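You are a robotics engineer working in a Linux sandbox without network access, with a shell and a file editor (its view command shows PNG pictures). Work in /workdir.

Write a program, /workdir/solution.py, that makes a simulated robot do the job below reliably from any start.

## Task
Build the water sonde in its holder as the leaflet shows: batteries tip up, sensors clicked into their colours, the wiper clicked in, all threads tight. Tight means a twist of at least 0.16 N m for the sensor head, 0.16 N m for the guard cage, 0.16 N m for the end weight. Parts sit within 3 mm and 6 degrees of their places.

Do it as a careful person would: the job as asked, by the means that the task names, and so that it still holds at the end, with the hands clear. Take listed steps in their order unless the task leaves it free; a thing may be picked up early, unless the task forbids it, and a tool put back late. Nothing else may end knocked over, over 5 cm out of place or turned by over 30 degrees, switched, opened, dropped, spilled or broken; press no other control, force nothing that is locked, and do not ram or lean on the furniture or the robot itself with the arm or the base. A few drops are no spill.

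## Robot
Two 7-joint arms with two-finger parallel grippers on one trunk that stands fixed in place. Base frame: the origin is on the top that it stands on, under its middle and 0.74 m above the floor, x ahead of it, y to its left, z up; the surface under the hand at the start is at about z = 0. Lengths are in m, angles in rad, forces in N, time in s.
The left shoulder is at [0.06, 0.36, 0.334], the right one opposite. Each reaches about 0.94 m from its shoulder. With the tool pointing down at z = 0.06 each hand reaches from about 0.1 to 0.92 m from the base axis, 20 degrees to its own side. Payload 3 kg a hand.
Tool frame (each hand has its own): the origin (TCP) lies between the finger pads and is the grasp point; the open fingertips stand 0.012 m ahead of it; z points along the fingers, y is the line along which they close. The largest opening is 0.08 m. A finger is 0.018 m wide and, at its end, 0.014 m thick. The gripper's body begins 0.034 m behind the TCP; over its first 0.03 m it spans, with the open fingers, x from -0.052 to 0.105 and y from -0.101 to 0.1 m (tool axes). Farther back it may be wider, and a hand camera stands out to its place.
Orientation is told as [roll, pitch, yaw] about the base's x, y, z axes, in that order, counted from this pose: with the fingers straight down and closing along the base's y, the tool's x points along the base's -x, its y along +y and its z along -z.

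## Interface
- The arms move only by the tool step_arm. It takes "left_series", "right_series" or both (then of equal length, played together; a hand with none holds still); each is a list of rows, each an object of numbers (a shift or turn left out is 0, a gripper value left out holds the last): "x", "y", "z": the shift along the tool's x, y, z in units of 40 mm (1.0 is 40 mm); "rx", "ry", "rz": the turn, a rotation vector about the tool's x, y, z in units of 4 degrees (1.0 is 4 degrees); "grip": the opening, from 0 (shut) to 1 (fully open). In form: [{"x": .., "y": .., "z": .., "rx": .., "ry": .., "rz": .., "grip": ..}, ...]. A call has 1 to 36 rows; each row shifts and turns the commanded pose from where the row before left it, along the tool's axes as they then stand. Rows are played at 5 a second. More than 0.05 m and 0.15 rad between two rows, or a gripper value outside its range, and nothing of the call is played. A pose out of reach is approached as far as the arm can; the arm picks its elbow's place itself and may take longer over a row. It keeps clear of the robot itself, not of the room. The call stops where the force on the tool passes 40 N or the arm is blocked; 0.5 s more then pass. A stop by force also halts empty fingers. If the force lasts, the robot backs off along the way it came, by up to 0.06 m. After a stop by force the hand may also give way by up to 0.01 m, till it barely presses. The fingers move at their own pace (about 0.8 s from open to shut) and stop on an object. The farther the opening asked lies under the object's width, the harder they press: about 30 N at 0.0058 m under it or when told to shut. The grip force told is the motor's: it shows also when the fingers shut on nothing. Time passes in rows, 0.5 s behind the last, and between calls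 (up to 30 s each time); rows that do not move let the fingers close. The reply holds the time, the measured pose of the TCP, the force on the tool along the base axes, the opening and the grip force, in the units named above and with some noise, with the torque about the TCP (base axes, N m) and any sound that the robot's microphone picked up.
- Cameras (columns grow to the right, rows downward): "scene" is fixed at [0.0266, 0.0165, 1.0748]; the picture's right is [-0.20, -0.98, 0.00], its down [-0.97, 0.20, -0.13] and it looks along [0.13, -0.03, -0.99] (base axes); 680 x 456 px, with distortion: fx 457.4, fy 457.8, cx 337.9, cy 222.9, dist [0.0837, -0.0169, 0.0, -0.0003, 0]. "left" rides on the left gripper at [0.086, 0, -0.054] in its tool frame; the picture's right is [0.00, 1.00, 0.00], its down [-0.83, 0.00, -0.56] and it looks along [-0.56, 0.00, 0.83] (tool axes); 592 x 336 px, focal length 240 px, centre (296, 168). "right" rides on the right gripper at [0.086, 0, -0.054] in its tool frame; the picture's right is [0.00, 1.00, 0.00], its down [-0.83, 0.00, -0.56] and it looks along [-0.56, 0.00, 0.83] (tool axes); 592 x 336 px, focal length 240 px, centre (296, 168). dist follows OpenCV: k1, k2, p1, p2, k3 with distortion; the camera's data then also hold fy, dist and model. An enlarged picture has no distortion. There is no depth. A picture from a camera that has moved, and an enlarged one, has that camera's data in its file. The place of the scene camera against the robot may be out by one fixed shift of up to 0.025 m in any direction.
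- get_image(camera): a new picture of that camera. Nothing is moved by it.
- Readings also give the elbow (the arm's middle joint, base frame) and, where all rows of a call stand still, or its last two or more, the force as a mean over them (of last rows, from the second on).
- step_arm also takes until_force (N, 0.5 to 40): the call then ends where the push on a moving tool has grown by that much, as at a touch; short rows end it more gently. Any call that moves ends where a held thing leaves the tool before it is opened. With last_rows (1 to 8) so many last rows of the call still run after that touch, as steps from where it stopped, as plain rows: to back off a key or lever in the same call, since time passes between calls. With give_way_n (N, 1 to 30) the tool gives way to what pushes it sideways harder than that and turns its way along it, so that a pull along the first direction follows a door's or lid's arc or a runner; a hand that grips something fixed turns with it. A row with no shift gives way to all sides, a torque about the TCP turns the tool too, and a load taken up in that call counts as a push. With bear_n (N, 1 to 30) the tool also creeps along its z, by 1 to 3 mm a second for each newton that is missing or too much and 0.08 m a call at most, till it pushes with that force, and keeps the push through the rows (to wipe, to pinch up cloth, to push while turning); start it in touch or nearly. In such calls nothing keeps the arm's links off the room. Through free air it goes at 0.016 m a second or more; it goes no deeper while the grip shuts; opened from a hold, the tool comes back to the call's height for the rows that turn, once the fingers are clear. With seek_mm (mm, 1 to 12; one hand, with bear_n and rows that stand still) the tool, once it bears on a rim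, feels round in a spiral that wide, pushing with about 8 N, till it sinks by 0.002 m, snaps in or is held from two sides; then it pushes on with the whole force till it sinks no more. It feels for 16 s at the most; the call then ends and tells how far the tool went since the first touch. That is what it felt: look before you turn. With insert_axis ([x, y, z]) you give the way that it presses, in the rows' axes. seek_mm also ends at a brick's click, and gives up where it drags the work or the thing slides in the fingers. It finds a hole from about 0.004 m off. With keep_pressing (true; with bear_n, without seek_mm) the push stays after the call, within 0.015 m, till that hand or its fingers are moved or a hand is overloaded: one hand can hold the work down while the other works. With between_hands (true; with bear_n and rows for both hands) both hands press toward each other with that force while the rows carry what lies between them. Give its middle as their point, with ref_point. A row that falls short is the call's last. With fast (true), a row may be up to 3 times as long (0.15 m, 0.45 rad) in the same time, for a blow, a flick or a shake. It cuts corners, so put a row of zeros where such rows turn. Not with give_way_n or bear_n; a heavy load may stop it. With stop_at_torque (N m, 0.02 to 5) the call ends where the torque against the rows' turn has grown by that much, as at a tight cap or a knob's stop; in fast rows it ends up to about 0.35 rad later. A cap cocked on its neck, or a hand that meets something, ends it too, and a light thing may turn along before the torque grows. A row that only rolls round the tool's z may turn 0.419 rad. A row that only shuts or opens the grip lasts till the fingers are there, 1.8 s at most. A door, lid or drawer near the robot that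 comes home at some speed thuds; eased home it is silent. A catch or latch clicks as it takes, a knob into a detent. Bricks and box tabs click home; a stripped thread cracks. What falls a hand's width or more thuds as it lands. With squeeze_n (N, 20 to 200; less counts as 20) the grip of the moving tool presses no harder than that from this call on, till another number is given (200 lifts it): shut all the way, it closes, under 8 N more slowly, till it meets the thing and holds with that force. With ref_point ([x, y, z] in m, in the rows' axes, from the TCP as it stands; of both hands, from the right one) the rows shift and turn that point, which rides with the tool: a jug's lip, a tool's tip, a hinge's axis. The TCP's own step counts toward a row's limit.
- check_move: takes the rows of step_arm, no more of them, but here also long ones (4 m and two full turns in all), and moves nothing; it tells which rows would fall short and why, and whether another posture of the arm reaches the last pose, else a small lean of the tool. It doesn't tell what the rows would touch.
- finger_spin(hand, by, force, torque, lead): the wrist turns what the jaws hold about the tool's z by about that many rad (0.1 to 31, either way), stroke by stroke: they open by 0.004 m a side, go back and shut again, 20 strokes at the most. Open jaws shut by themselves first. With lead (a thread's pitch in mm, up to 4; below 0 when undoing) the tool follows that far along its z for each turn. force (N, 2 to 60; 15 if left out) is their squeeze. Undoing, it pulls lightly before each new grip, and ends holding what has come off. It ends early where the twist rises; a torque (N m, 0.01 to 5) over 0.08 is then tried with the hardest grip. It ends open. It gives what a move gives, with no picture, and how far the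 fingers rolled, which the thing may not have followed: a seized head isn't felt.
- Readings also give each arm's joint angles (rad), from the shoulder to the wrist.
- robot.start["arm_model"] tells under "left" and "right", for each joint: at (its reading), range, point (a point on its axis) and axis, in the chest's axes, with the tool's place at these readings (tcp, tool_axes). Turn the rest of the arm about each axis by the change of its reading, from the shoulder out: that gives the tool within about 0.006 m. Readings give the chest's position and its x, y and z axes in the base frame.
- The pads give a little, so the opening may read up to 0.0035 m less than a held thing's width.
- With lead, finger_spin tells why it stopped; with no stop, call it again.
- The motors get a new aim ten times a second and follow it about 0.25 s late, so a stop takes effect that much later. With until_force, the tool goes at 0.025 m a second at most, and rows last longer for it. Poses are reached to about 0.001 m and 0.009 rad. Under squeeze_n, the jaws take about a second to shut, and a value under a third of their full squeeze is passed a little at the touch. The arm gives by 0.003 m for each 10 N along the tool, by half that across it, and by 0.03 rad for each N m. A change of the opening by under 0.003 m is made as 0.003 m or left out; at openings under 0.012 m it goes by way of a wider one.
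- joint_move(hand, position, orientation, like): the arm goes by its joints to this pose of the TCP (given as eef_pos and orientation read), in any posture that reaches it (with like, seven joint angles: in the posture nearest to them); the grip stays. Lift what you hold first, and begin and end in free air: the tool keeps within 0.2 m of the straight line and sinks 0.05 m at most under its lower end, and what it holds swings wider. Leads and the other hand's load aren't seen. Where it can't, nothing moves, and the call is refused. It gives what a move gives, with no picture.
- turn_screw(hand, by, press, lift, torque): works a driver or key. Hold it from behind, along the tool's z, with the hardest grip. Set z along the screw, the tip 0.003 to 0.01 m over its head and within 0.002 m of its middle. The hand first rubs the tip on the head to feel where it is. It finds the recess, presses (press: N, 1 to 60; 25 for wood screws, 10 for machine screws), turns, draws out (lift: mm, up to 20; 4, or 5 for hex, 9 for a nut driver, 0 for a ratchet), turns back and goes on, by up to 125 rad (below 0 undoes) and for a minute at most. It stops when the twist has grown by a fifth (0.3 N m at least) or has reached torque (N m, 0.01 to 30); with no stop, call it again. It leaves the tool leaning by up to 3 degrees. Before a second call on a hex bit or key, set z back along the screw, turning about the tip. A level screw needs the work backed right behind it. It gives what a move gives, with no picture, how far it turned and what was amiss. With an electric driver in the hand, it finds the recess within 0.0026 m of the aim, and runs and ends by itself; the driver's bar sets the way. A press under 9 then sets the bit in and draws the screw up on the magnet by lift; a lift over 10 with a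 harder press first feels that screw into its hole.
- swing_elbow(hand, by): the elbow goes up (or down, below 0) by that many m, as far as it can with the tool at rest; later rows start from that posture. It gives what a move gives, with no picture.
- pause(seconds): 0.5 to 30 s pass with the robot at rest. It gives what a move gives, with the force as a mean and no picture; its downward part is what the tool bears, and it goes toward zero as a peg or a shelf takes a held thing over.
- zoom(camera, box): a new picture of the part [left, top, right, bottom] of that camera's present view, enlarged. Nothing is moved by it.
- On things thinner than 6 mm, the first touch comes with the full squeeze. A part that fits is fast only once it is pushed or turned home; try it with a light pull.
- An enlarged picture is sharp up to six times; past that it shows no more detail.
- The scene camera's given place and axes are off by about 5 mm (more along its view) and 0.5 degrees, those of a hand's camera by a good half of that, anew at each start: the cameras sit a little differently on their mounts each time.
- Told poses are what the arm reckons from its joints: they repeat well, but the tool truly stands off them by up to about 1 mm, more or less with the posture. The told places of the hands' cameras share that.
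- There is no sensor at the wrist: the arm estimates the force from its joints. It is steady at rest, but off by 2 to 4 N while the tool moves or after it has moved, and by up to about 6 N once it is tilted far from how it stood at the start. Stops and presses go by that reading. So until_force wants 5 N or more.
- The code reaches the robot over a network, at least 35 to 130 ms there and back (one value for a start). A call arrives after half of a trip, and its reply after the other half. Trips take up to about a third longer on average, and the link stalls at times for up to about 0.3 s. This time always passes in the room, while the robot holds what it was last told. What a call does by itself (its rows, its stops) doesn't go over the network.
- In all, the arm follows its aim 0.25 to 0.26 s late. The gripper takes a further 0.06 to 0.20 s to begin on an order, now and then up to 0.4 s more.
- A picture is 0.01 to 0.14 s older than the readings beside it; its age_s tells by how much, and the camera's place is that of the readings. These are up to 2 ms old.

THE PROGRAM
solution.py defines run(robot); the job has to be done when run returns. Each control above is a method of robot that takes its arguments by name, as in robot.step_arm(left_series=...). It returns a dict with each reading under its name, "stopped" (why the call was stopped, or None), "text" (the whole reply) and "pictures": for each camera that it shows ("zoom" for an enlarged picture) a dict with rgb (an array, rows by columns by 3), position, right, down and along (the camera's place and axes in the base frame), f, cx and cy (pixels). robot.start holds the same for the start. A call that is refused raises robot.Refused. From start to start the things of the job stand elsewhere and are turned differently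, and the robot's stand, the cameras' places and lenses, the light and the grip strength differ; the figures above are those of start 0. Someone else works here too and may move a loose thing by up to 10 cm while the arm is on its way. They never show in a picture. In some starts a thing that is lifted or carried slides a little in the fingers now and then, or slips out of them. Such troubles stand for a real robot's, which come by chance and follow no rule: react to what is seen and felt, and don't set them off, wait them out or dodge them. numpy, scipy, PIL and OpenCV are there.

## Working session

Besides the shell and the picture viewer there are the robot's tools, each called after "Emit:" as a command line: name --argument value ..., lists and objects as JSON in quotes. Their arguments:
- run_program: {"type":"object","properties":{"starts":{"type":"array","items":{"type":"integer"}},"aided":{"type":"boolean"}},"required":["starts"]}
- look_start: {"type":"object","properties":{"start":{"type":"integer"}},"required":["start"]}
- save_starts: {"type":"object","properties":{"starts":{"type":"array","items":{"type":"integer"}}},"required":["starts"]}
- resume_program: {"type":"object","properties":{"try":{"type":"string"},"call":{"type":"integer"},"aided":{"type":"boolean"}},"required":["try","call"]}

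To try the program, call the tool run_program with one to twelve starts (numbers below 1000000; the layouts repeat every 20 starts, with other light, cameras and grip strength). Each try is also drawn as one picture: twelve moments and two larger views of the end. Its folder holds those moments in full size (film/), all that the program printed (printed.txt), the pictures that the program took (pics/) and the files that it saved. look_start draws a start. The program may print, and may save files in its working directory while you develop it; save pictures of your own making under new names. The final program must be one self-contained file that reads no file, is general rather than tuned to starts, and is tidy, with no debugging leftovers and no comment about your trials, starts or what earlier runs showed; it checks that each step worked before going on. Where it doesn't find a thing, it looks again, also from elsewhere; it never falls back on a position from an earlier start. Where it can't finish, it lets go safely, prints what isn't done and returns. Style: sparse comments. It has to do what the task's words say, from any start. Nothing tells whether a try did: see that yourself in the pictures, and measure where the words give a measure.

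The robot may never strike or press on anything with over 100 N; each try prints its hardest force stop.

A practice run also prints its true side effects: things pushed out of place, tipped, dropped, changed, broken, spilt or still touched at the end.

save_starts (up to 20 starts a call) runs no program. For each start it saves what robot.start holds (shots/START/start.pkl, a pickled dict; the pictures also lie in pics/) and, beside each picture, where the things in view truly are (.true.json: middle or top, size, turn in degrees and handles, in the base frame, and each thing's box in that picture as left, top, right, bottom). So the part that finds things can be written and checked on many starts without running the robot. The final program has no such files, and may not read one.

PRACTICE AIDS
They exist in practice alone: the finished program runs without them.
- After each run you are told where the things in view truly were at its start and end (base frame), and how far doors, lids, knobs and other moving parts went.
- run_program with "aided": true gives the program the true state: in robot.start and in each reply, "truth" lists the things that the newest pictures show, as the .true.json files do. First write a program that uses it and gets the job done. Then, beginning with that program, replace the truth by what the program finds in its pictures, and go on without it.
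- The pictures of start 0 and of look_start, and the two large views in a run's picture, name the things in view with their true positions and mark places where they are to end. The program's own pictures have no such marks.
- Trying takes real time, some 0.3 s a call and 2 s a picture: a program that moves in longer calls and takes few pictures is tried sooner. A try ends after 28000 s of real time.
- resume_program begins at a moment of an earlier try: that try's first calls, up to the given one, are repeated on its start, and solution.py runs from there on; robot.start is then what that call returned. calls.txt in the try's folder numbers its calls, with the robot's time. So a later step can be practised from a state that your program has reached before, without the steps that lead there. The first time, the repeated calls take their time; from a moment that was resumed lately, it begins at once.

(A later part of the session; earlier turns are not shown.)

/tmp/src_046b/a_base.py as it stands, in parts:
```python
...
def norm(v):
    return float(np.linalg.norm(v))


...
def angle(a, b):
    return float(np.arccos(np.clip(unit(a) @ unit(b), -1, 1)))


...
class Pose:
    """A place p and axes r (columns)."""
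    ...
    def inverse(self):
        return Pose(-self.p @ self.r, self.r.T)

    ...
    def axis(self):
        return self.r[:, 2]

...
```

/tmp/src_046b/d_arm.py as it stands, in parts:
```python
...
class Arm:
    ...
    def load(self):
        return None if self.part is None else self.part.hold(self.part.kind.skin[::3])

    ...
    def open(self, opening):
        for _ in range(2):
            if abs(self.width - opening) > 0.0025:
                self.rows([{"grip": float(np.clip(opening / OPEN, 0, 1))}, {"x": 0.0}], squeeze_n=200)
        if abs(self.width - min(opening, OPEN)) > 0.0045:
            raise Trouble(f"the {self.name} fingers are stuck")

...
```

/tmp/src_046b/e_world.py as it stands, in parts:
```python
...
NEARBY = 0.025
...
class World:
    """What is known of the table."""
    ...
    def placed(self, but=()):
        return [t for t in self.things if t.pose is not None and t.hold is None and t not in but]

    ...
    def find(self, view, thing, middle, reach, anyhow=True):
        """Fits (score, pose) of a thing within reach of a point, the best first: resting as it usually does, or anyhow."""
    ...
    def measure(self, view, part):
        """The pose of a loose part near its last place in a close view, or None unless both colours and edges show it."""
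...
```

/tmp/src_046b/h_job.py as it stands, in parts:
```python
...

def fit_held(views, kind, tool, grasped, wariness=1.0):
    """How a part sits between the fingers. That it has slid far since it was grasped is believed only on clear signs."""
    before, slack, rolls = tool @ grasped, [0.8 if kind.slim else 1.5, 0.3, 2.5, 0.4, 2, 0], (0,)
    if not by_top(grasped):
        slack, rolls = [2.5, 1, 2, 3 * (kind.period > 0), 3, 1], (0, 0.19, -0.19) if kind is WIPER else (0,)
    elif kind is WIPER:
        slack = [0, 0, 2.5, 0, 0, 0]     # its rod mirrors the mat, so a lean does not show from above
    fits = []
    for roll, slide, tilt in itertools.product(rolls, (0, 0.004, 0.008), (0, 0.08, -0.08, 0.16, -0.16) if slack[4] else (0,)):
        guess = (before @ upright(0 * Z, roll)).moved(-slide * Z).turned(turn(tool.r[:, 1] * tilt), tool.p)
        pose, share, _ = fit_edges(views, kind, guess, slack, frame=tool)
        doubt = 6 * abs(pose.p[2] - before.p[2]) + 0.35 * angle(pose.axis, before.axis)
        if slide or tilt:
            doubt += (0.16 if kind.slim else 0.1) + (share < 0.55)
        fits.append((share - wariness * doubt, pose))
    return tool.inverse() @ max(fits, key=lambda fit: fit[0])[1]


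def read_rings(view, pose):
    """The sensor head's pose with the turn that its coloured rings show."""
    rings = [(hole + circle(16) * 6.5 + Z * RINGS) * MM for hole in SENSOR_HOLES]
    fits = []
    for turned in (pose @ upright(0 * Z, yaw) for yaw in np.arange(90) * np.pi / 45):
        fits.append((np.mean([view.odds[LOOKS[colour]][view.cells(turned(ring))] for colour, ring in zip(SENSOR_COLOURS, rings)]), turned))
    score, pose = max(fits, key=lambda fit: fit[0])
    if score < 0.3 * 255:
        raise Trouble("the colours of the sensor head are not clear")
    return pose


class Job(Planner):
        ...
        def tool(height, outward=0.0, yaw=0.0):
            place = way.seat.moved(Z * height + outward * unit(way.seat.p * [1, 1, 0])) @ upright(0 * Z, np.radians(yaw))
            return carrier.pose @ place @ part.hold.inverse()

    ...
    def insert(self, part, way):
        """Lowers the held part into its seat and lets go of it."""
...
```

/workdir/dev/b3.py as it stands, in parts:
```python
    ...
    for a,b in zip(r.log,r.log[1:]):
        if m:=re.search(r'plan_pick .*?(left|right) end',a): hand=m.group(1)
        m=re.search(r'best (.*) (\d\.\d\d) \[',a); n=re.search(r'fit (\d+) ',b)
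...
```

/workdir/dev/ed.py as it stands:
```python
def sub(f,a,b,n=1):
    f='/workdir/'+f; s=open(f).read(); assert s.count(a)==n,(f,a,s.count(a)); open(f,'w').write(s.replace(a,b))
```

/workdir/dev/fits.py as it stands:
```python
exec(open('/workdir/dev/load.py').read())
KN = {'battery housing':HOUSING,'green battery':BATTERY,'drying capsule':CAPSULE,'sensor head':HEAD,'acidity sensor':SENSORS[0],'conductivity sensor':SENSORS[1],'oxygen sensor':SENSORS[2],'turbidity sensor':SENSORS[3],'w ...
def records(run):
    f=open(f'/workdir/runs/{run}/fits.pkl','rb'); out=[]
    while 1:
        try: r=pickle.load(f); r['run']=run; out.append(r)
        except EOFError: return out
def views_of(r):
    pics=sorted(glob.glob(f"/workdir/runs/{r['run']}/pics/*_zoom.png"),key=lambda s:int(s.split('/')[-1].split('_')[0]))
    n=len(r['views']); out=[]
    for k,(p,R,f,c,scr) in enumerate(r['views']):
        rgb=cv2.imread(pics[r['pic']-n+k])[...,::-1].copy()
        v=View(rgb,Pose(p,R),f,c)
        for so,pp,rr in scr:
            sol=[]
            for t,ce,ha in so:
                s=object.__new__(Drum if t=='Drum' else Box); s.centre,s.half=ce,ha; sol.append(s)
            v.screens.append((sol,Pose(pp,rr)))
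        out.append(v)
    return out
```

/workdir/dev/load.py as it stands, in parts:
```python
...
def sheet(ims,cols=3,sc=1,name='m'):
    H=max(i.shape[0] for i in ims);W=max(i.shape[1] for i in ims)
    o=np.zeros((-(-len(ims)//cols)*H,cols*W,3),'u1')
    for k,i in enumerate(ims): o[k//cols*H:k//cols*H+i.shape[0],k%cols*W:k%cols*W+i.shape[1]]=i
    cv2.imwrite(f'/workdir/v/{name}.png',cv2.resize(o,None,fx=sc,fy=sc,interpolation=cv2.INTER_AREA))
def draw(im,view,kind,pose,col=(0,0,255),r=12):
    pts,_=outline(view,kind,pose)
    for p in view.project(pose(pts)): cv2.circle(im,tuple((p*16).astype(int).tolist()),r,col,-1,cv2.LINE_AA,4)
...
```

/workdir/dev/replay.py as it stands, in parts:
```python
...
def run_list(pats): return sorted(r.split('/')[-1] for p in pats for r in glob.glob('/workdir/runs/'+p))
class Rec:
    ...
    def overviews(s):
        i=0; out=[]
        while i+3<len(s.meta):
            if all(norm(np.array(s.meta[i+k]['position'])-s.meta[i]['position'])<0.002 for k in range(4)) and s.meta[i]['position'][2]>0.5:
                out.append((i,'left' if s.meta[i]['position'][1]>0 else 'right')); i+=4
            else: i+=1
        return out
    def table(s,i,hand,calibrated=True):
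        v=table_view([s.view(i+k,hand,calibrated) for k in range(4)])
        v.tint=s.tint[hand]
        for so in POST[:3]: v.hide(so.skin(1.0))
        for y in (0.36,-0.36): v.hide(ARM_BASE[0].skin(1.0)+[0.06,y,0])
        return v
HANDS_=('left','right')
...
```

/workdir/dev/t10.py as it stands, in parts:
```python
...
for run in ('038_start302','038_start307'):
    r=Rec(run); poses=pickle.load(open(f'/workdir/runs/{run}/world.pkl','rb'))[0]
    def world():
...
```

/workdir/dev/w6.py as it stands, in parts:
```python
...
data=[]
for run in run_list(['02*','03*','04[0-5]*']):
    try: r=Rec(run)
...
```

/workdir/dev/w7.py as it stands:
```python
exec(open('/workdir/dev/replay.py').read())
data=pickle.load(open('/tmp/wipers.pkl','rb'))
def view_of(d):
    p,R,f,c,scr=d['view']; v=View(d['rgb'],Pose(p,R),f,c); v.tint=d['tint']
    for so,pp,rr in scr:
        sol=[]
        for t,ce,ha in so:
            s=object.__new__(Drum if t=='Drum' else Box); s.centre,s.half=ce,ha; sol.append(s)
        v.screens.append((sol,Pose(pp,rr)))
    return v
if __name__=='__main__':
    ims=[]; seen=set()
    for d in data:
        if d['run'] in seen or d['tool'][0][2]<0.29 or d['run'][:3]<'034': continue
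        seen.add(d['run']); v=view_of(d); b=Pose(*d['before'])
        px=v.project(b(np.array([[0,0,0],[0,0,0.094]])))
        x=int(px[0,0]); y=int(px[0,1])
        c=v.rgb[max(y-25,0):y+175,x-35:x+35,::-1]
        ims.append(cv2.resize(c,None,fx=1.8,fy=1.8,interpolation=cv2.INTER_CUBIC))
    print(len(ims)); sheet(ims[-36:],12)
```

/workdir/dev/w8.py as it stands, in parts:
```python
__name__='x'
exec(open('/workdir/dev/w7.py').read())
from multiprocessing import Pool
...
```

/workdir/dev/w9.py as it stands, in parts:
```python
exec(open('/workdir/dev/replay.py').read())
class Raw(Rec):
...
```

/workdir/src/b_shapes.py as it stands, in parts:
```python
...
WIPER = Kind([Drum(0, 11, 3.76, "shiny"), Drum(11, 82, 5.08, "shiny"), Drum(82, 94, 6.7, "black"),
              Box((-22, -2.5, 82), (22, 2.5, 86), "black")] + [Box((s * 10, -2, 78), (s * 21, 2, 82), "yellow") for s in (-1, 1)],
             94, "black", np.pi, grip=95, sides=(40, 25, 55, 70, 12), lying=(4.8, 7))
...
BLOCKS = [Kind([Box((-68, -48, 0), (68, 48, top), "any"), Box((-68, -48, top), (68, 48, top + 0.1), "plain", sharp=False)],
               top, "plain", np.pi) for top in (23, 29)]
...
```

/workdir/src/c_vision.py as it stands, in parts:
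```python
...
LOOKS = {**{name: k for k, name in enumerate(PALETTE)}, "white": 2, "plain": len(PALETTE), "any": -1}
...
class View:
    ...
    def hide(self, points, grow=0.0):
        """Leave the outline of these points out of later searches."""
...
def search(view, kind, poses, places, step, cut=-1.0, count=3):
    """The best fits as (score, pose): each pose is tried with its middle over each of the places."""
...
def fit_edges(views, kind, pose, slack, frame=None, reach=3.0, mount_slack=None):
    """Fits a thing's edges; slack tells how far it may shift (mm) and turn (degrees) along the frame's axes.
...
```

```bash
cd /workdir && cat > dev/w10.py <<'E'
exec(open('/workdir/dev/replay.py').read())
from multiprocessing import Pool
def one(run):
    try: r=Rec(run); poses=pickle.load(open(f'/workdir/runs/{run}/world.pkl','rb'))[0]
    except Exception as e: return ''
    def world():
        w=World()
        for t,(p,L,nm) in zip(w.things,poses):
            if p: t.pose=Pose(*p)
            if nm=='block' and p: t.kind=BLOCKS[int(L>0.025)]
        return w
    w=world(); true=w.wiper.middle; out=[run]
    ov=r.overviews()[2:4]
    for i,h in ov:
        v=r.table(i,h); w.hide(v,w.placed([w.wiper]))
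        f=[x for x in w.find(v,w.wiper,v.eye.p,0.7) if x[1]]
        good=max([s for s,p in f if abs(p.axis[2])<0.5 and norm(p(WIPER.middle)-true)<0.012],default=0)
        bad=max([(s,norm(p(WIPER.middle)-true)) for s,p in f if abs(p.axis[2])>0.5],default=(0,0))
        out.append('%s true %.2f standing %.2f (%.0f)'%(h[0],good,bad[0],bad[1]*1e3))
    hand={}; h=None
    for l in r.log:
        if m:=re.search(r'plan_pick .*?(left|right) end',l): h=m.group(1)
        if m:=re.search(r'fit (\d+) wiper',l): hand[int(m.group(1))]=h
    for rec in r.R:
        if rec['kind']=='wiper' and 'tool' not in rec and abs(Pose(*rec['before']).axis[2])<0.5 and rec['pic'] in hand:
            v=views_of(rec)[0]; v.tint=r.tint[hand[rec['pic']]]
            for up in (False,True):
                w=world(); w.wiper.pose=Pose(*rec['before']); w.wiper.upset=up
                got=w.measure(v,w.wiper)
                out.append('None' if got is None else '%.1f/%.0f'%(norm(got(WIPER.middle)-Pose(*rec['after'])(WIPER.middle))*1e3,got.axis[2]))
            f=[x for x in w.find(v,w.wiper,w.wiper.middle,NEARBY) if x[1]]
            out.append('[%.2f %.2f]'%(max([s for s,p in f if abs(p.axis[2])<0.5],default=0),max([s for s,p in f if abs(p.axis[2])>0.5],default=0)))
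    return ' '.join(out)
with Pool(2) as P:
    for o in P.imap(one,run_list(sys.argv[1:])):
        if o: print(o,flush=True)
E
time OMP_NUM_THREADS=1 timeout 560 python3 dev/w10.py '037*' '038*' '042*' '045*'
```

```text
037_start111 l true 0.00 standing 0.30 (945) r true 0.73 standing 0.52 (65) 0.0/0 0.0/0 [0.78 0.27]
037_start201 l true 0.00 standing 0.35 (1066) r true 0.70 standing 0.51 (68) 0.0/0 0.0/0 [0.78 0.00]
037_start205 l true 0.73 standing 0.60 (61) r true 0.73 standing 0.53 (49) 0.0/0 0.0/0 [0.79 0.32]
037_start209 l true 0.58 standing 0.40 (99) r true 0.61 standing 0.48 (64) 0.0/0 0.0/0 [0.77 0.00] 0.0/0 0.0/0 [0.74 0.41]
037_start212 l true 0.69 standing 0.43 (100) r true 0.74 standing 0.57 (67) 0.0/0 0.0/0 [0.81 0.39]
037_start213 l true 0.77 standing 0.40 (90) r true 0.74 standing 0.57 (45) 0.0/0 0.0/0 [0.79 0.33]
037_start214 l true 0.00 standing 0.26 (578) r true 0.71 standing 0.59 (64) 0.0/0 0.0/0 [0.79 0.00]
037_start216 l true 0.69 standing 0.51 (77) r true 0.80 standing 0.66 (53) 0.0/0 0.0/0 [0.85 0.20]
037_start217 l true 0.75 standing 0.39 (84) r true 0.75 standing 0.53 (58) 0.0/0 0.0/0 [0.77 0.43] 0.0/0 0.0/0 [0.82 0.30]
037_start218 l true 0.64 standing 0.53 (58) r true 0.73 standing 0.54 (51) 0.0/0 0.0/0 [0.86 0.33]
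037_start220 l true 0.00 standing 0.38 (604) r true 0.71 standing 0.58 (67) 0.0/0 0.0/0 [0.77 0.32] 0.0/0 0.0/0 [0.75 0.31]
037_start231 l true 0.00 standing 0.28 (872) r true 0.76 standing 0.56 (63) 0.0/0 0.0/0 [0.74 0.32]
038_start300 l true 0.00 standing 0.43 (647) r true 0.62 standing 0.52 (66) 0.0/0 0.0/0 [0.78 0.28] 0.0/0 0.0/0 [0.69 0.30] 0.0/0 0.0/0 [0.72 0.35] 0.0/0 0.0/0 [0.73 0.22] 0.0/0 0.0/0 [0.71 0.29] 0.0/0 0.0/0 [0.66 0.23]
038_start301 l true 0.00 standing 0.33 (615) r true 0.73 standing 0.52 (64) 0.0/0 0.0/0 [0.84 0.00]
038_start302 l true 0.00 standing 0.33 (1049) r true 0.75 standing 0.55 (50)
038_start303 l true 0.63 standing 0.51 (71) r true 0.78 standing 0.45 (65) 0.0/0 0.0/0 [0.75 0.36] 0.0/0 0.0/0 [0.76 0.25]
038_start304 l true 0.00 standing 0.32 (956) r true 0.71 standing 0.62 (54) 0.0/0 0.0/0 [0.87 0.28] 0.0/0 0.0/0 [0.88 0.24]
038_start305 l true 0.63 standing 0.45 (59) r true 0.71 standing 0.54 (45) 0.0/0 0.0/0 [0.80 0.24]multiprocessing.pool.RemoteTraceback: 
"""
Traceback (most recent call last):
  File "/workdir/dev/w10.py", line 12, in one
    w=world(); true=w.wiper.middle; out=[run]
                    ^^^^^^^^^^^^^^
  File "/workdir/src/e_world.py", line 38, in middle
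    return self.pose(self.kind.middle)
           ~~~~~~~~~^^^^^^^^^^^^^^^^^^
TypeError: 'NoneType' object is not callable
"""

The above exception was the direct cause of the following exception:

Traceback (most recent call last):
  File "/workdir/dev/w10.py", line 35, in <module>
    for o in P.imap(one,run_list(sys.argv[1:])):
             ~~~~~~^^^^^^^^^^^^^^^^^^^^^^^^^^^^
TypeError: 'NoneType' object is not callable

real	0m51.240s
user	1m39.856s
sys	0m0.982s
```

```bash
cd /workdir && cat > dev/w11.py <<'E'
__name__='x'
exec(open('/workdir/dev/w7.py').read())
__name__='__main__'
from multiprocessing import Pool
src=open('/workdir/src/h_job.py').read(); src=src[src.index('def fit_held'):src.index('def read_rings')]
V=[]
for s in eval(sys.argv[1]):
    g=dict(globals()); exec(re.sub(r'elif kind is WIPER:\n.*\n','elif kind is WIPER:\n        slack = %r\n'%(s,),src),g); V.append((s,g['fit_held']))
def one(k):
    d=D[k]; v=view_of(d); tool=Pose(*d['tool']); b=Pose(*d['before']); out=[]
    t=np.array(d['truth']['centre']+d['he']*[1,1,0])
    for s,f in V:
        for war in (1.0,0.35):
            pose=tool@f([v],WIPER,tool,tool.inverse()@b,war)
            out.append(np.append((pose(WIPER.middle)-t)@tool.r*1e3,np.degrees(angle(pose.axis,Z))))
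    return out
D=[d for d in data if d['he'] is not None]
with Pool(2) as P: R=np.array(P.map(one,range(len(D))))
np.set_printoptions(precision=2)
tilt=np.array([d['truth']['tilt'] for d in D]); hi=np.array([d['tool'][0][2]>0.29 for d in D])
for name,m in (('high',hi&(tilt<3)),('low',~hi&(tilt<3))):
    for k in range(R.shape[1]):
        E=R[m,k,:3]; print(name,V[k//2][0],(1,.35)[k%2],'mean',E.mean(0),'sd',E.std(0),'max',abs(E).max(0),'tilt rms %.2f max %.1f'%(np.sqrt(((R[m,k,3]-tilt[m])**2).mean()),abs(R[m,k,3]-tilt[m]).max()))
np.set_printoptions(precision=1)
for d,r in zip(D,R):
    if d['truth']['tilt']>=3: print(d['run'],d['pic'],'hi' if d['tool'][0][2]>0.29 else 'lo',d['truth']['tilt'],*r[[0,2,3,4,5][:R.shape[1]-1]])
E
time OMP_NUM_THREADS=1 timeout 570 python3 dev/w11.py "[[0,0,2.5,1.5,0,0],[0.8,0.3,2.5,1.5,2,0],[0.5,0.3,2.5,1.5,1.5,5]]"
```

```text
high [0, 0, 2.5, 1.5, 0, 0] 1 mean [ 0.1   0.08 -1.26] sd [0.92 0.53 1.66] max [ 2.57  1.32 10.92] tilt rms 0.50 max 1.3
high [0, 0, 2.5, 1.5, 0, 0] 0.35 mean [ 0.1   0.08 -1.26] sd [0.92 0.53 1.66] max [ 2.57  1.32 10.92] tilt rms 0.50 max 1.3
high [0.8, 0.3, 2.5, 1.5, 2, 0] 1 mean [ 0.2   0.08 -1.31] sd [0.87 0.54 1.71] max [ 2.47  1.35 11.4 ] tilt rms 0.44 max 1.2
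high [0.8, 0.3, 2.5, 1.5, 2, 0] 0.35 mean [ 0.2   0.08 -1.31] sd [0.87 0.54 1.71] max [ 2.47  1.35 11.4 ] tilt rms 0.44 max 1.2
high [0.5, 0.3, 2.5, 1.5, 1.5, 5] 1 mean [ 0.27  0.08 -1.41] sd [0.87 0.54 1.71] max [ 2.55  1.34 11.32] tilt rms 0.44 max 1.1
high [0.5, 0.3, 2.5, 1.5, 1.5, 5] 0.35 mean [ 0.27  0.08 -1.41] sd [0.87 0.54 1.71] max [ 2.55  1.34 11.32] tilt rms 0.44 max 1.1
low [0, 0, 2.5, 1.5, 0, 0] 1 mean [ 0.21  0.   -1.26] sd [0.94 0.52 1.72] max [ 2.64  1.62 11.99] tilt rms 0.63 max 1.8
low [0, 0, 2.5, 1.5, 0, 0] 0.35 mean [ 0.21  0.   -1.26] sd [0.94 0.52 1.72] max [ 2.64  1.62 11.99] tilt rms 0.63 max 1.8
low [0.8, 0.3, 2.5, 1.5, 2, 0] 1 mean [ 0.41 -0.06 -1.41] sd [1.02 0.48 1.75] max [ 2.91  1.62 11.9 ] tilt rms 0.60 max 1.4
low [0.8, 0.3, 2.5, 1.5, 2, 0] 0.35 mean [ 0.97 -0.05 -1.44] sd [1.68 0.49 1.74] max [ 5.72  1.62 11.9 ] tilt rms 1.58 max 4.6
low [0.5, 0.3, 2.5, 1.5, 1.5, 5] 1 mean [ 0.35 -0.07 -1.47] sd [0.97 0.51 1.74] max [ 2.62  1.62 11.88] tilt rms 0.66 max 1.9
low [0.5, 0.3, 2.5, 1.5, 1.5, 5] 0.35 mean [ 1.39 -0.08 -1.47] sd [2.03 0.51 1.7 ] max [ 7.93  1.6  11.88] tilt rms 2.25 max 8.0
025_start1 73 lo 5 [ 3.2  0.  -1.1  1.1] [ 3.1  0.  -1.2  1.2] [ 3.1  0.  -1.2  1.2] [ 3.1  0.  -1.1  1.1] [ 3.1  0.  -1.1  1.1]
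025_start1 74 lo 4 [ 3.3  0.2 -1.6  0.2] [ 3.   0.2 -1.5  0.3] [ 3.   0.2 -1.5  0.3] [ 3.1  0.2 -1.5  0.3] [ 3.1  0.2 -1.5  0.3]
025_start1 75 hi 7 [ 4.1 -0.9 -1.1  0.1] [ 3.8 -0.9 -1.   0.2] [ 3.8 -0.9 -1.   0.2] [ 4.  -0.9 -1.1  0.1] [ 4.  -0.9 -1.1  0.1]
025_start1 76 lo 8 [ 4.9 -0.3 -1.3  0.3] [ 4.3 -0.2 -1.1  0.8] [-0.5  0.1 -1.6  7.5] [ 4.5 -0.2 -1.2  0.6] [-0.5  0.1 -1.6  7.5]
025_start1 77 lo 29 [ 3.3 -0.6  7.2  1.5] [ 3.1 -1.   7.2  1.1] [ 3.1 -1.   7.2  1.1] [ 3.2 -0.9  7.3  1.1] [ 3.2 -0.9  7.3  1.1]
025_start1 78 lo 23 [ 3.1 -4.6  7.7  0.8] [ 2.9 -4.6  7.6  0.7] [ 2.9 -4.6  7.6  0.7] [ 3.  -4.7  7.6  0.7] [ 3.  -4.7  7.6  0.7]
025_start9 78 lo 3 [ 3.5  0.  -1.8  0.3] [ 3.6  0.  -1.7  0.6] [ 3.6  0.  -1.7  0.6] [ 3.6  0.1 -1.8  0.5] [ 3.6  0.1 -1.8  0.5]
025_start9 79 hi 3 [-0.2  0.2 -0.7  2.2] [ 1.3  0.2 -2.1  3.1] [ 1.3  0.2 -2.1  3.1] [ 1.3  0.2 -2.2  3. ] [ 1.3  0.2 -2.2  3. ]
025_start9 80 lo 3 [-0.6  0.3 -1.8  2. ] [-0.5  0.3 -1.8  2. ] [ 3.3  0.4 -1.9  5.2] [-0.4  0.3 -1.9  2. ] [ 2.7  0.4 -1.6  5.2]
025_start9 81 lo 3 [-1.4  0.8 -2.8  1.9] [-0.7  0.8 -2.5  2.2] [-0.7  0.8 -2.5  2.2] [-1.   0.7 -2.5  2. ] [ 2.8  0.9 -2.6  5.4]
025_start9 89 lo 6 [ 3.5  0.6 -1.   0.1] [ 3.1  0.5 -1.   0.5] [ 3.1  0.5 -1.   0.5] [ 3.3  0.4 -1.1  0.4] [ 3.3  0.4 -1.1  0.4]
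025_start9 90 lo 4 [ 2.7  0.5 -1.3  0.1] [ 2.   0.4 -1.5  0.9] [ 2.   0.4 -1.5  0.9] [ 2.5  0.5 -1.3  0.4] [ 2.5  0.5 -1.3  0.4]
025_start9 91 lo 4 [ 3.  -0.  -1.7  0.5] [ 2.5 -0.  -1.5  0.7] [ 2.5 -0.  -1.5  0.7] [ 2.6 -0.  -1.6  0.7] [ 2.6 -0.  -1.6  0.7]
025_start9 92 hi 6 [ 4.  -1.4 -0.8  0.3] [ 3.7 -1.1 -0.7  0.3] [ 3.7 -1.1 -0.7  0.3] [ 3.7 -0.8 -0.7  0.6] [ 3.7 -0.8 -0.7  0.6]
025_start9 93 lo 5 [ 2.9 -0.4 -1.2  1.7] [ 3.  -0.3 -1.5  1.6] [ 3.  -0.3 -1.5  1.6] [ 3.  -0.4 -1.2  1.6] [ 3.  -0.4 -1.2  1.6]
025_start9 94 lo 4 [ 3.  -0.7 -1.   1.6] [ 2.6 -0.7 -1.2  1.7] [ 2.6 -0.7 -1.2  1.7] [ 2.9 -0.7 -1.3  1.5] [ 2.9 -0.7 -1.3  1.5]
025_start9 95 lo 5 [ 3.4 -0.4 -0.9  2.1] [ 3.  -0.4 -1.1  1.9] [ 3.  -0.4 -1.1  1.9] [ 3.4 -0.5 -1.   1.9] [ 3.4 -0.5 -1.   1.9]
025_start9 103 lo 3 [ 2.2  0.3 -2.1  0.4] [ 2.2  0.3 -2.1  0.4] [ 2.2  0.3 -2.1  0.4] [ 2.1 -0.7 -2.1  1.5] [ 2.1 -0.7 -2.1  1.5]
034_start114 68 lo 3 [ 4.3  0.2 -4.3  0.2] [ 3.9  0.2 -4.1  0.5] [ 3.9  0.2 -4.1  0.5] [ 4.   0.2 -4.2  0.4] [ 4.   0.2 -4.2  0.4]
034_start116 77 hi 9 [ 7.7  1.5 -0.8  0.2] [ 7.4  1.2 -0.8  0.5] [ 7.4  1.2 -0.8  0.5] [ 7.5  1.2 -0.8  0.4] [ 7.5  1.2 -0.8  0.4]
035_start111 69 lo 3 [-0.9 -0.8 -2.7  4.6] [-0.8 -0.8 -2.6  4.3] [ 3.5 -0.2 -2.4  0.9] [-0.8 -0.8 -2.5  4.4] [ 3.7 -0.2 -2.5  0.8]
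035_start111 70 hi 7 [-4.9 -0.1 -0.5  0.1] [-2.9 -0.1 -0.7  2.1] [ 0.3 -0.2 -2.4  6.1] [ 0.3 -0.2 -2.5  6.1] [ 0.3 -0.2 -2.5  6.1]
035_start111 71 hi 15 [-9.7 -0.7  0.6  0.3] [-9.2 -0.6  0.5  0.4] [-9.2 -0.6  0.5  0.4] [-9.5 -0.7  0.6  0.2] [-9.5 -0.7  0.6  0.2]
035_start111 72 lo 20 [-16.8   1.1   0.9   4.3] [-16.6   1.1   0.9   4.4] [-16.6   1.1   0.9   4.4] [-16.7   1.1   0.9   4.4] [-16.7   1.1   0.9   4.4]
035_start111 73 lo 8 [-23.2   2.1   3.    9.5] [-23.    2.1   3.    9.4] [-23.    2.1   3.    9.4] [-23.1   2.1   3.    9.4] [-23.1   2.1   3.    9.4]
real	1m58.657s
user	3m51.943s
sys	0m0.871s
```

```bash
cd /workdir && python3 - <<'E'
import sys; sys.path.insert(0,'dev')
from ed import sub
sub('src/h_job.py','''        slack = [0, 0, 2.5, 0, 0, 0]     # its rod mirrors the mat, so a lean does not show from above''','''        slack = [0, 0, 2.5, 1.5, 0, 0]   # its rod mirrors the mat, so only a lean to the side shows from above''')
E
cat > /tmp/v3.py <<'E'
__name__='x'
exec(open('/workdir/dev/w7.py').read())
ims=[]
for d in data:
    tool=Pose(*d['tool']); b=Pose(*d['before'])
    e=(np.array(d['truth']['centre'])-b(WIPER.middle))@tool.r*1e3
    if abs(e[2])>4.5 and d['truth']['tilt']<3:
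        print(d['run'],d['pic'],e,d['truth']['tilt'],(tool.inverse()@b).p*1e3)
        v=view_of(d); h=fit_held([v],WIPER,tool,tool.inverse()@b); print('   fit err',((tool@h)(WIPER.middle)-d['truth']['centre'])@tool.r*1e3)
E
python3 /tmp/v3.py; cat dev/x_yaw.py dev/x_drop.py; cat dev/build.py; sed -n 120,200p dev/hooks.py
```

```text
045_start415 69 [  0.1  -0.5 -11.9] 1 [-0. -0. 95.]
   fit err [-0.1 -0.1 10.9]
045_start415 70 [  0.1  -1.5 -12.3] 1 [ 0.  0. 95.]
   fit err [-0.1  1.5 12. ]

# ================= dev: injected wiper yaw =================
_ho = Job.hand_over
def _ho2(self, giver, part):
    _ho(self, giver, part)
    if part.kind is WIPER:
        rng = np.random.default_rng(int(self.link.robot.start['pictures']['left']['rgb'].astype(int).sum()) if 'pictures' in self.link.robot.start and 'left' in self.link.robot.start['pictures'] else 1)
        e = rng.choice([-14, -7, 0, 6, 12]); _log('YAW ERROR', e)
        part.hold = part.hold @ upright(0 * Z, np.radians(e))
Job.hand_over = _ho2
_wrap(Job, 'align_wiper')

# ================= dev: injected drops =================
_D = dict(plan=None)
def _drop_plan(job):
    if _D['plan'] is None:
        rng = np.random.default_rng(int(job.link.robot.start['pictures']['left']['rgb'].astype(int).sum()))
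        names = ['battery housing', 'drying capsule', 'battery', 'sensor head', 'red sensor', 'white sensor', 'wiper', 'guard cage', 'end weight']
        _D['plan'] = {n: (rng.choice(WHEN), rng.uniform(0.02, 0.09)) for n in rng.choice(names, COUNT, replace=False)}
        _log('DROP PLAN', _D['plan']); print('drops', {str(k): str(v[0]) for k, v in _D['plan'].items()})
    return _D['plan']
def _drop(arm, when):
    p = _drop_plan(_S['job']).get(arm.part.name) if arm.part else None
    if p and p[0] == when:
        del _D['plan'][arm.part.name]
        if when == 'lift': arm.move(arm.aim.moved(Z * p[1]), 0.012)
        _log('DROP', arm.part.name, when, arm.pose.p * 1e3)
        arm.link.call('step_arm', **{arm.name + '_series': [{'grip': min(1, (arm.width + 0.006) / OPEN)}, {'x': 0.0}, {'x': 0.0}]})
        arm.close()
_leave = Job.leave
def _l(arm):
    if arm.way is not None and arm.way.hold is not None and arm.way.seat is None: _drop(arm, 'lift')
    _leave(arm)
Job.leave = staticmethod(_l)
_swing = Arm.swing_to
def _sw(self, q, halvings=4):
    if self.part and _drop_plan(_S['job']).get(self.part.name, [0])[0] == 'carry':
        _swing(self, self.q + (q - self.q) * _D['plan'][self.part.name][1] * 8, halvings); _drop(self, 'carry')
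    _swing(self, q, halvings)
Arm.swing_to = _sw
_gauge = Job.gauge
def _g(self, arm, part, *a): _drop(arm, 'over'); _gauge(self, arm, part, *a)
Job.gauge = _g
WHEN, COUNT = ['lift', 'lift', 'lift', 'carry', 'carry', 'over'], 3
import glob,sys
s=''.join(open(f).read() for f in sorted(glob.glob('/workdir/src/[a-z]_*.py')))
for extra in sys.argv[1:]:
    if ':' in extra:
        run,n=extra.split(':'); s+=f"\nSTATE = {sorted(glob.glob(f'/workdir/runs/{run}/state_{int(n):04d}_*'))[0]!r}\n"+open('/workdir/dev/resume.py').read()
    else: s+=open(f'/workdir/dev/{extra}.py').read()
open('/workdir/solution.py','w').write(s); compile(s,'s','exec'); print(len(s.splitlines()),'lines')
```

```bash
cd /workdir && grep -n -A40 "build wiper" runs/045_start415/log.txt | cut -c1-230 | head -60; cat > /tmp/v3.py <<'E'
__name__='x'
exec(open('/workdir/dev/w7.py').read())
ims=[]
for d in data:
    if d['run'] in ('045_start415','045_start410'):
        v=view_of(d); im=v.rgb[...,::-1].copy(); ims.append(im.copy()); draw(im,v,WIPER,Pose(*d['before'])); ims.append(im); print(d['run'],d['pic'],d['truth'])
sheet(ims[:8],2,1.2)
E
python3 /tmp/v3.py && echo ok
```

```text
199:[447 738s] build wiper
200-[447 738s]   plan_pick wiper right end [ 204.4 -537.2   16. ] yaw -128 cost 3.20 q [-1.6 -0.1  0.2  2.9  0.7  1.1  0.3](0.0, (0, 45, 55), 0.02) cpu 3.2
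201-[454 753s]   best wiper 1.00 [ 168.9 -526.3    4.8] up 0
202-[454 753s]   fit 66 wiper 0.63 moved [-1.7  1.2  0. ] err [-0.1 -1.1 -0.1] tilt 88.7/88 yaw 88/88
203-[458 764s] hand_over right wiper
204-[458 764s]   plan_handover right wiper left end [ 267.  -201.   222.1] yaw -146 cost 0.20 q [ 1.3  0.  -0.1  2.4 -0.4  0.3 -0.9] giver [-0.4  0.5  0.2  2.5  0.8  1.9  0.2] cpu 0.9
205-[467 778s]   held 68 wiper 0.19 0.2 15 hold [-29.5   0.3 -12.9] d [-0.6  0.3  0.1] deg [9.1 0.  7.4] err [  3.4  -5.1 -10.7] tilt 28.4/28 yaw -135/-155
206-[475 794s] YAW ERROR -14
207-[479 798s]   held 69 wiper 0.12 0.12 0 hold [-0.   0.  93.4] d [-0.   0.  -1.6] deg [-0. -0. -0.] err [  0.1  -0.4 -10.3] tilt 0.2/1 yaw -166/-175
208-[479 798s]   fit 69 sensor head 0.64 moved [ 0.7  0.2 -0. ] err [ 0.6 -1.1  0.4] tilt 0.0/0 yaw -167/-166
209-[482 803s]   held 70 wiper 0.11 0.11 0 hold [-0.  -0.  94.7] d [-0.  -0.  -0.3] deg [-0. -0. -0.] err [  0.6  -1.3 -12. ] tilt 0.2/1 yaw -166/-175
210-[482 803s]   fit 70 sensor head 0.81 moved [-0.5  0.   0. ] err [ 0.  -1.1  0.4] tilt 0.0/0 yaw -167/-166
211-[489 812s] align_wiper 
212-[492 814s]   fit 71 wiper 0.42 moved [-0.6 -0.3  0.5] err [-0.6 -1.2 -2.8] tilt 0.2/0 yaw -168/-178
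213-[492 814s]   fit 71 wiper 0.44 moved [-0.7 -0.4  0.5] err [-0.6 -1.3 -2.8] tilt 0.2/0 yaw -153/-178
214-[492 814s]   fit 71 wiper 0.38 moved [-0.6 -0.3  0.5] err [-0.6 -1.3 -2.8] tilt 0.2/0 yaw -137/-178
215-[492 814s]   fit 71 wiper 0.37 moved [-0.6 -0.6  0.4] err [-0.6 -1.5 -2.9] tilt 0.2/0 yaw -125/-178
216-[492 814s]   fit 71 wiper 0.34 moved [-0.6 -0.4  0.4] err [-0.6 -1.3 -2.9] tilt 0.2/0 yaw -108/-178
217-[492 814s]   fit 71 wiper 0.33 moved [-0.7 -0.4  0.5] err [-0.6 -1.3 -2.9] tilt 0.2/0 yaw -92/-178
218-[492 814s]   fit 71 wiper 0.33 moved [-0.7 -0.3  0.4] err [-0.7 -1.3 -2.9] tilt 0.2/0 yaw -77/-178
219-[492 814s]   fit 71 wiper 0.30 moved [-0.7 -0.4  0.4] err [-0.7 -1.3 -2.9] tilt 0.2/0 yaw -62/-178
220-[492 814s]   fit 71 wiper 0.33 moved [-0.8 -0.4  0.4] err [-0.7 -1.3 -2.9] tilt 0.2/0 yaw -47/-178
221-[492 814s]   fit 71 wiper 0.32 moved [-0.7 -0.4  0.4] err [-0.7 -1.3 -2.9] tilt 0.2/0 yaw -33/-178
222-[492 814s]   fit 71 wiper 0.36 moved [-0.7 -0.3  0.5] err [-0.6 -1.3 -2.8] tilt 0.2/0 yaw -17/-178
223-[492 814s]   fit 71 wiper 0.53 moved [-0.7 -0.4  0.4] err [-0.7 -1.4 -2.9] tilt 0.2/0 yaw 2/-178
224-[492 814s]   plan_pick wiper left end [ 330.  -101.1  210.7] yaw -178 cost 0.54 q [ 1.  -0.  -0.   2.1 -0.   1.  -2.1](0.0, (0, 0, 0), 0.02) cpu 0.1
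225-[504 834s]   fit 72 wiper 0.29 moved [-0.8  0.1  0.5] err [-0.8 -0.9 -2.8] tilt 0.2/0 yaw 1/-166
226-[504 834s]   fit 72 wiper 0.50 moved [-1.6  0.4  0.8] err [-1.5 -0.6 -2.5] tilt 0.2/0 yaw 15/-166
227-[504 834s]   fit 72 wiper 0.30 moved [-0.8  0.   0.4] err [-0.8 -0.9 -2.9] tilt 0.2/0 yaw 32/-166
228-[504 834s]   fit 72 wiper 0.23 moved [-0.8  0.5  0.4] err [-0.8 -0.5 -2.9] tilt 0.2/0 yaw 47/-166
229-[504 834s]   fit 72 wiper 0.21 moved [-0.8  0.5  0.4] err [-0.8 -0.4 -2.9] tilt 0.2/0 yaw 61/-166
230-[504 834s]   fit 72 wiper 0.21 moved [-1.1  0.7  0.6] err [-1.1 -0.3 -2.7] tilt 0.2/0 yaw 77/-166
231-[504 834s]   fit 72 wiper 0.19 moved [-0.8  0.3  0.3] err [-0.7 -0.6 -3. ] tilt 0.2/0 yaw 90/-166
232-[504 834s]   fit 72 wiper 0.21 moved [-0.8  0.1  0.4] err [-0.8 -0.9 -2.9] tilt 0.2/0 yaw 106/-166
233-[504 834s]   fit 72 wiper 0.25 moved [-0.8  0.   0.4] err [-0.7 -0.9 -2.9] tilt 0.2/0 yaw 122/-166
234-[504 834s]   fit 72 wiper 0.29 moved [-0.8  0.   0.5] err [-0.7 -0.9 -2.8] tilt 0.2/0 yaw 136/-166
235-[504 834s]   fit 72 wiper 0.30 moved [-0.8  0.1  0.5] err [-0.8 -0.9 -2.8] tilt 0.2/0 yaw 152/-166
236-[504 834s]   fit 72 wiper 0.35 moved [-0.8  0.1  0.5] err [-0.7 -0.9 -2.8] tilt 0.2/0 yaw 166/-166
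237-[508 841s]     l step_arm 13 {'until_force': 8} p [ 330.6 -101.4  225.2] F [-1.1 -3.7 -1.4] Mz 0.03 q7 -1.866 w 0.0 g 24.5 row 11 (left hand): TOUCH was asked; the commanded pose now   
238-[509 844s]     l step_arm 12 {'until_force': 28} p [ 331.2 -102.6  223.9] F [-2.4  1.9 25.2] Mz 0.04 q7 -1.866 w 0.0 g 24.2  snap 
239-[510 844s]   touch_top wiper high 0.6 cpu 0.2
045_start410 66 {'name': 'wiper', 'centre': [0.379, -0.1, 0.258], 'size': [0.044, 0.014, 0.094], 'yaw': -133.0, 'tilt': 1, 'foot_top_z': [0.211, 0.305]}
045_start410 67 {'name': 'wiper', 'centre': [0.379, -0.1, 0.179], 'size': [0.044, 0.014, 0.094], 'yaw': -133.0, 'tilt': 1, 'foot_top_z': [0.132, 0.226]}
045_start415 69 {'name': 'wiper', 'centre': [0.33, -0.101, 0.271], 'size': [0.044, 0.014, 0.094], 'yaw': -175.0, 'tilt': 1, 'foot_top_z': [0.224, 0.318]}
045_start415 70 {'name': 'wiper', 'centre': [0.33, -0.1, 0.192], 'size': [0.044, 0.014, 0.094], 'yaw': -175.0, 'tilt': 1, 'foot_top_z': [0.145, 0.239]}
ok
```

View /workdir/v/m.png

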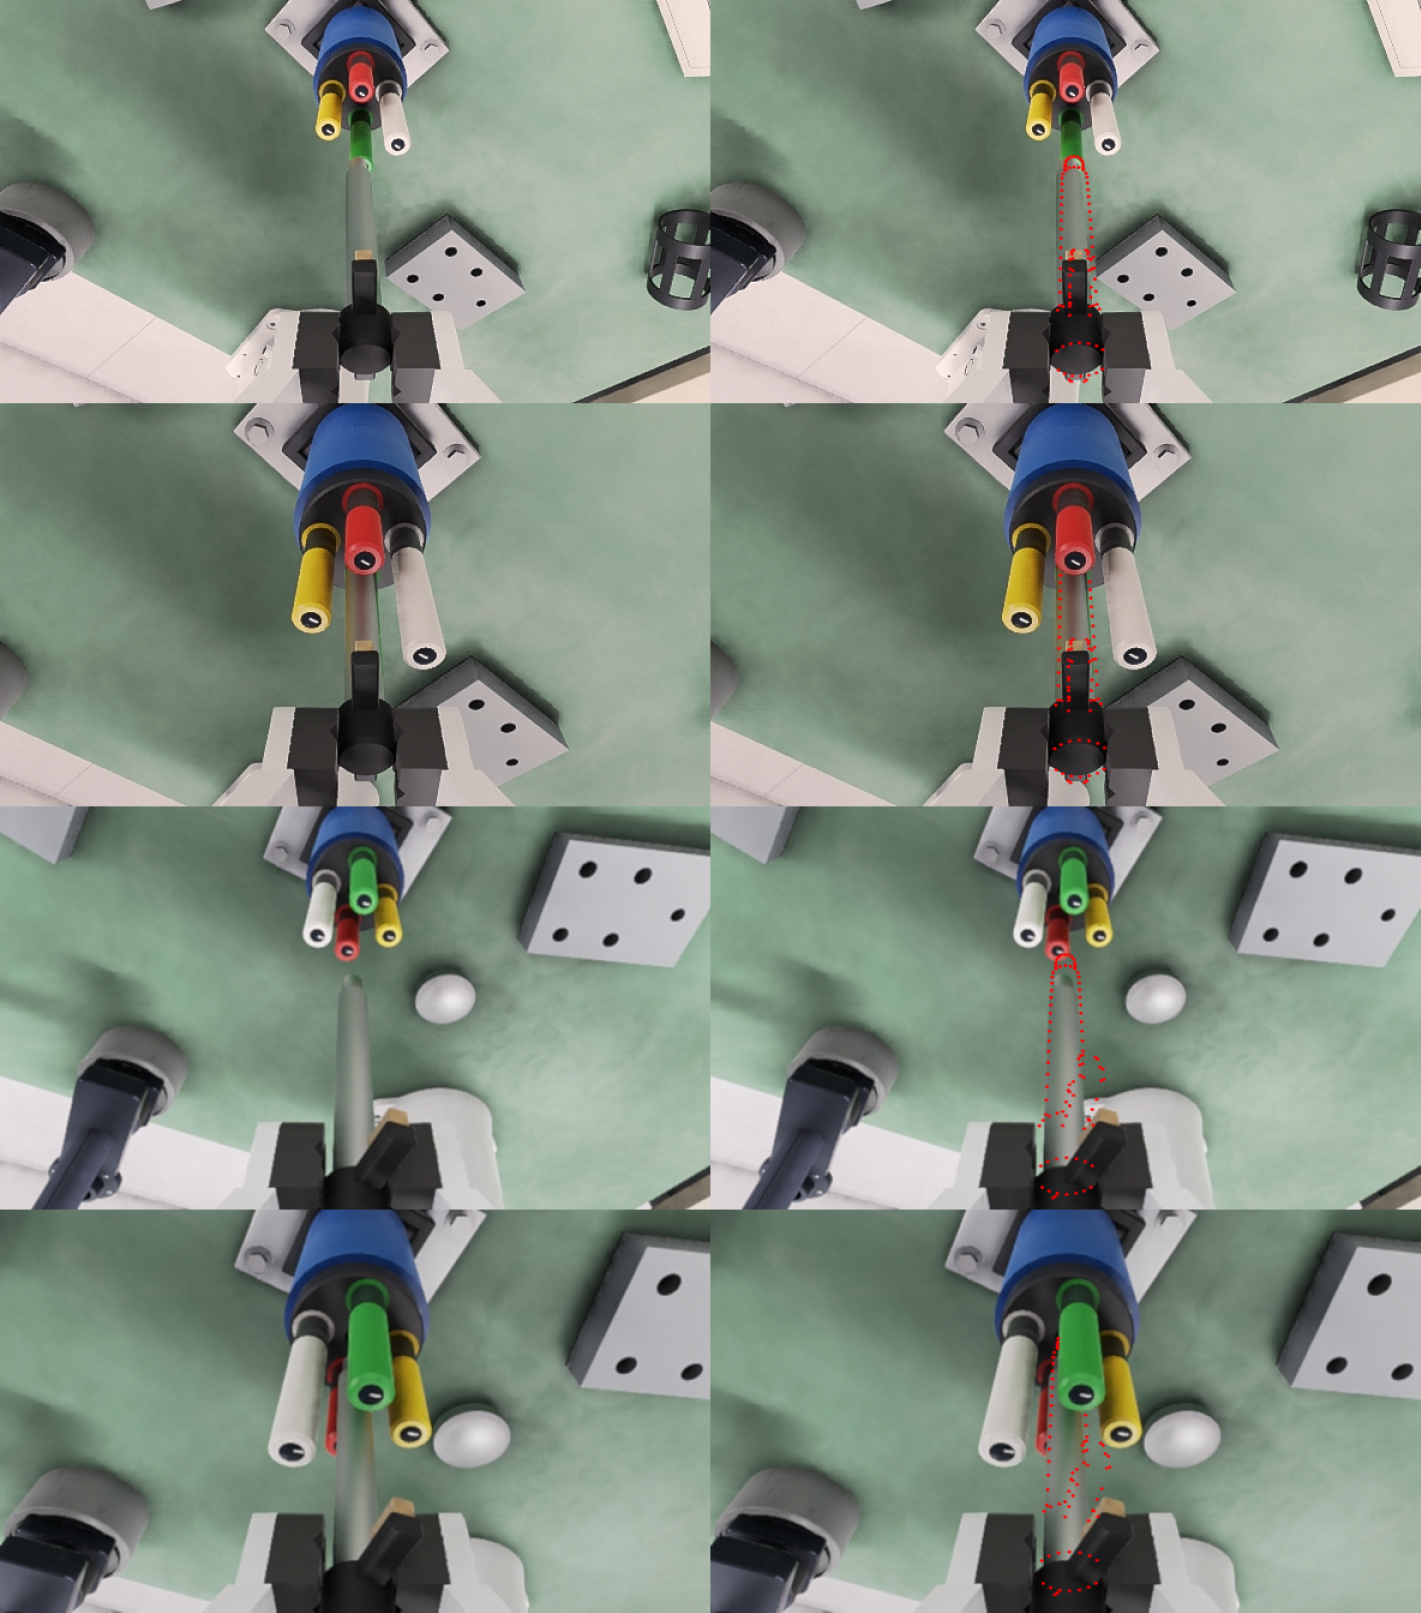

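```bash
cd /workdir && cat > dev/w12.py <<'E'
exec(open('/workdir/dev/replay.py').read())
data=[]
for run in run_list(['029*','03*','04[0-5]*']):
    try: r=Rec(run)
    except Exception as e: continue
    hand={}; h=None; style=None
    for l in r.log:
        if m:=re.search(r'plan_pick wiper .*?\](\(.*\)) cpu',l): style=m.group(1)
        if m:=re.search(r'plan_handover wiper (left|right)|plan_handover (left|right) wiper',l): h=m.group(1) or m.group(2)
        if m:=re.search(r'held (\d+) wiper',l): hand[int(m.group(1))]=h,style
    for i,rec in enumerate(r.R):
        if rec['kind']!='wiper' or 'tool' not in rec or len(rec['views'])!=2: continue
        T={x['name']:x for x in rec['truth'] or []}
        if 'wiper' not in T: continue
        giver,style=hand[rec['pic']]; taker=HANDS_[1-HANDS_.index(giver)]
        V=views_of(rec)
        data.append(dict(run=run,pic=rec['pic'],style=style,tool=rec['tool'],before=rec['before'],after=rec['after'],truth=T['wiper'],
             views=[dict(rgb=v.rgb,view=w,tint=r.tint[h]) for v,w,h in zip(V,rec['views'],(taker,giver))]))
pickle.dump(data,open('/tmp/handovers.pkl','wb')); print(len(data))
E
python3 dev/w12.py
cat > dev/w13.py <<'E'
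__name__='x'
exec(open('/workdir/dev/w7.py').read())
__name__='__main__'
from multiprocessing import Pool
D=pickle.load(open('/tmp/handovers.pkl','rb'))
def wrap(a): return (a+90)%180-90
_lo=looks_of
def one(k):
    global looks_of
    d=D[k]; V=[view_of(x) for x in d['views']]; tool=Pose(*d['tool']); b=Pose(*d['before']); out=[]
    t=np.array(d['truth']['centre'])
    def err(p): return np.append((p(WIPER.middle)-t)@b.r*1e3,[wrap(np.degrees(p.yaw)-d['truth']['yaw']),fit_edges(V,WIPER,p,[.1,.1,.1,0,0,0],reach=1)[1]])
    out.append(err(b))
    for name in MODES:
        looks_of=lambda kind,pose:[LOOKS.get(s.colour,LOOKS[name]) for s in kind.solids]
        out.append(err(tool@fit_held(V,WIPER,tool,tool.inverse()@b)))
    return out
MODES=sys.argv[1:]
with Pool(2) as P: R=np.array(P.map(one,range(len(D))))
pickle.dump(R,open('/tmp/w13.pkl','wb'))
np.set_printoptions(precision=2)
for k,n in enumerate(['none']+MODES): print(n,'mean',R[:,k].mean(0),'sd',R[:,k].std(0),'median abs',np.median(abs(R[:,k]),0))
for d,r in zip(D,R):
    if abs(r[1:,:3]).max()>3 or abs(r[1:,3]).max()>7 or r[1:,4].min()<0.3 or ', 0), 0.0' not in d['style']: print(d['run'],d['style'],d['truth']['tilt'],*np.round(r,1))
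E
time OMP_NUM_THREADS=1 timeout 570 python3 dev/w13.py white any
```

```text
Traceback (most recent call last):
  File "/workdir/dev/w12.py", line 18, in <module>
    views=[dict(rgb=v.rgb,view=w,tint=r.tint[h]) for v,w,h in zip(V,rec['views'],(taker,giver))]))
                                      ~~~~~~^^^
KeyError: 'left'
Traceback (most recent call last):
  File "/workdir/dev/w13.py", line 5, in <module>
    D=pickle.load(open('/tmp/handovers.pkl','rb'))
                  ~~~~^^^^^^^^^^^^^^^^^^^^^^^^^^^
FileNotFoundError: [Errno 2] No such file or directory: '/tmp/handovers.pkl'

real	0m0.411s
user	0m0.324s
sys	0m0.086s
```

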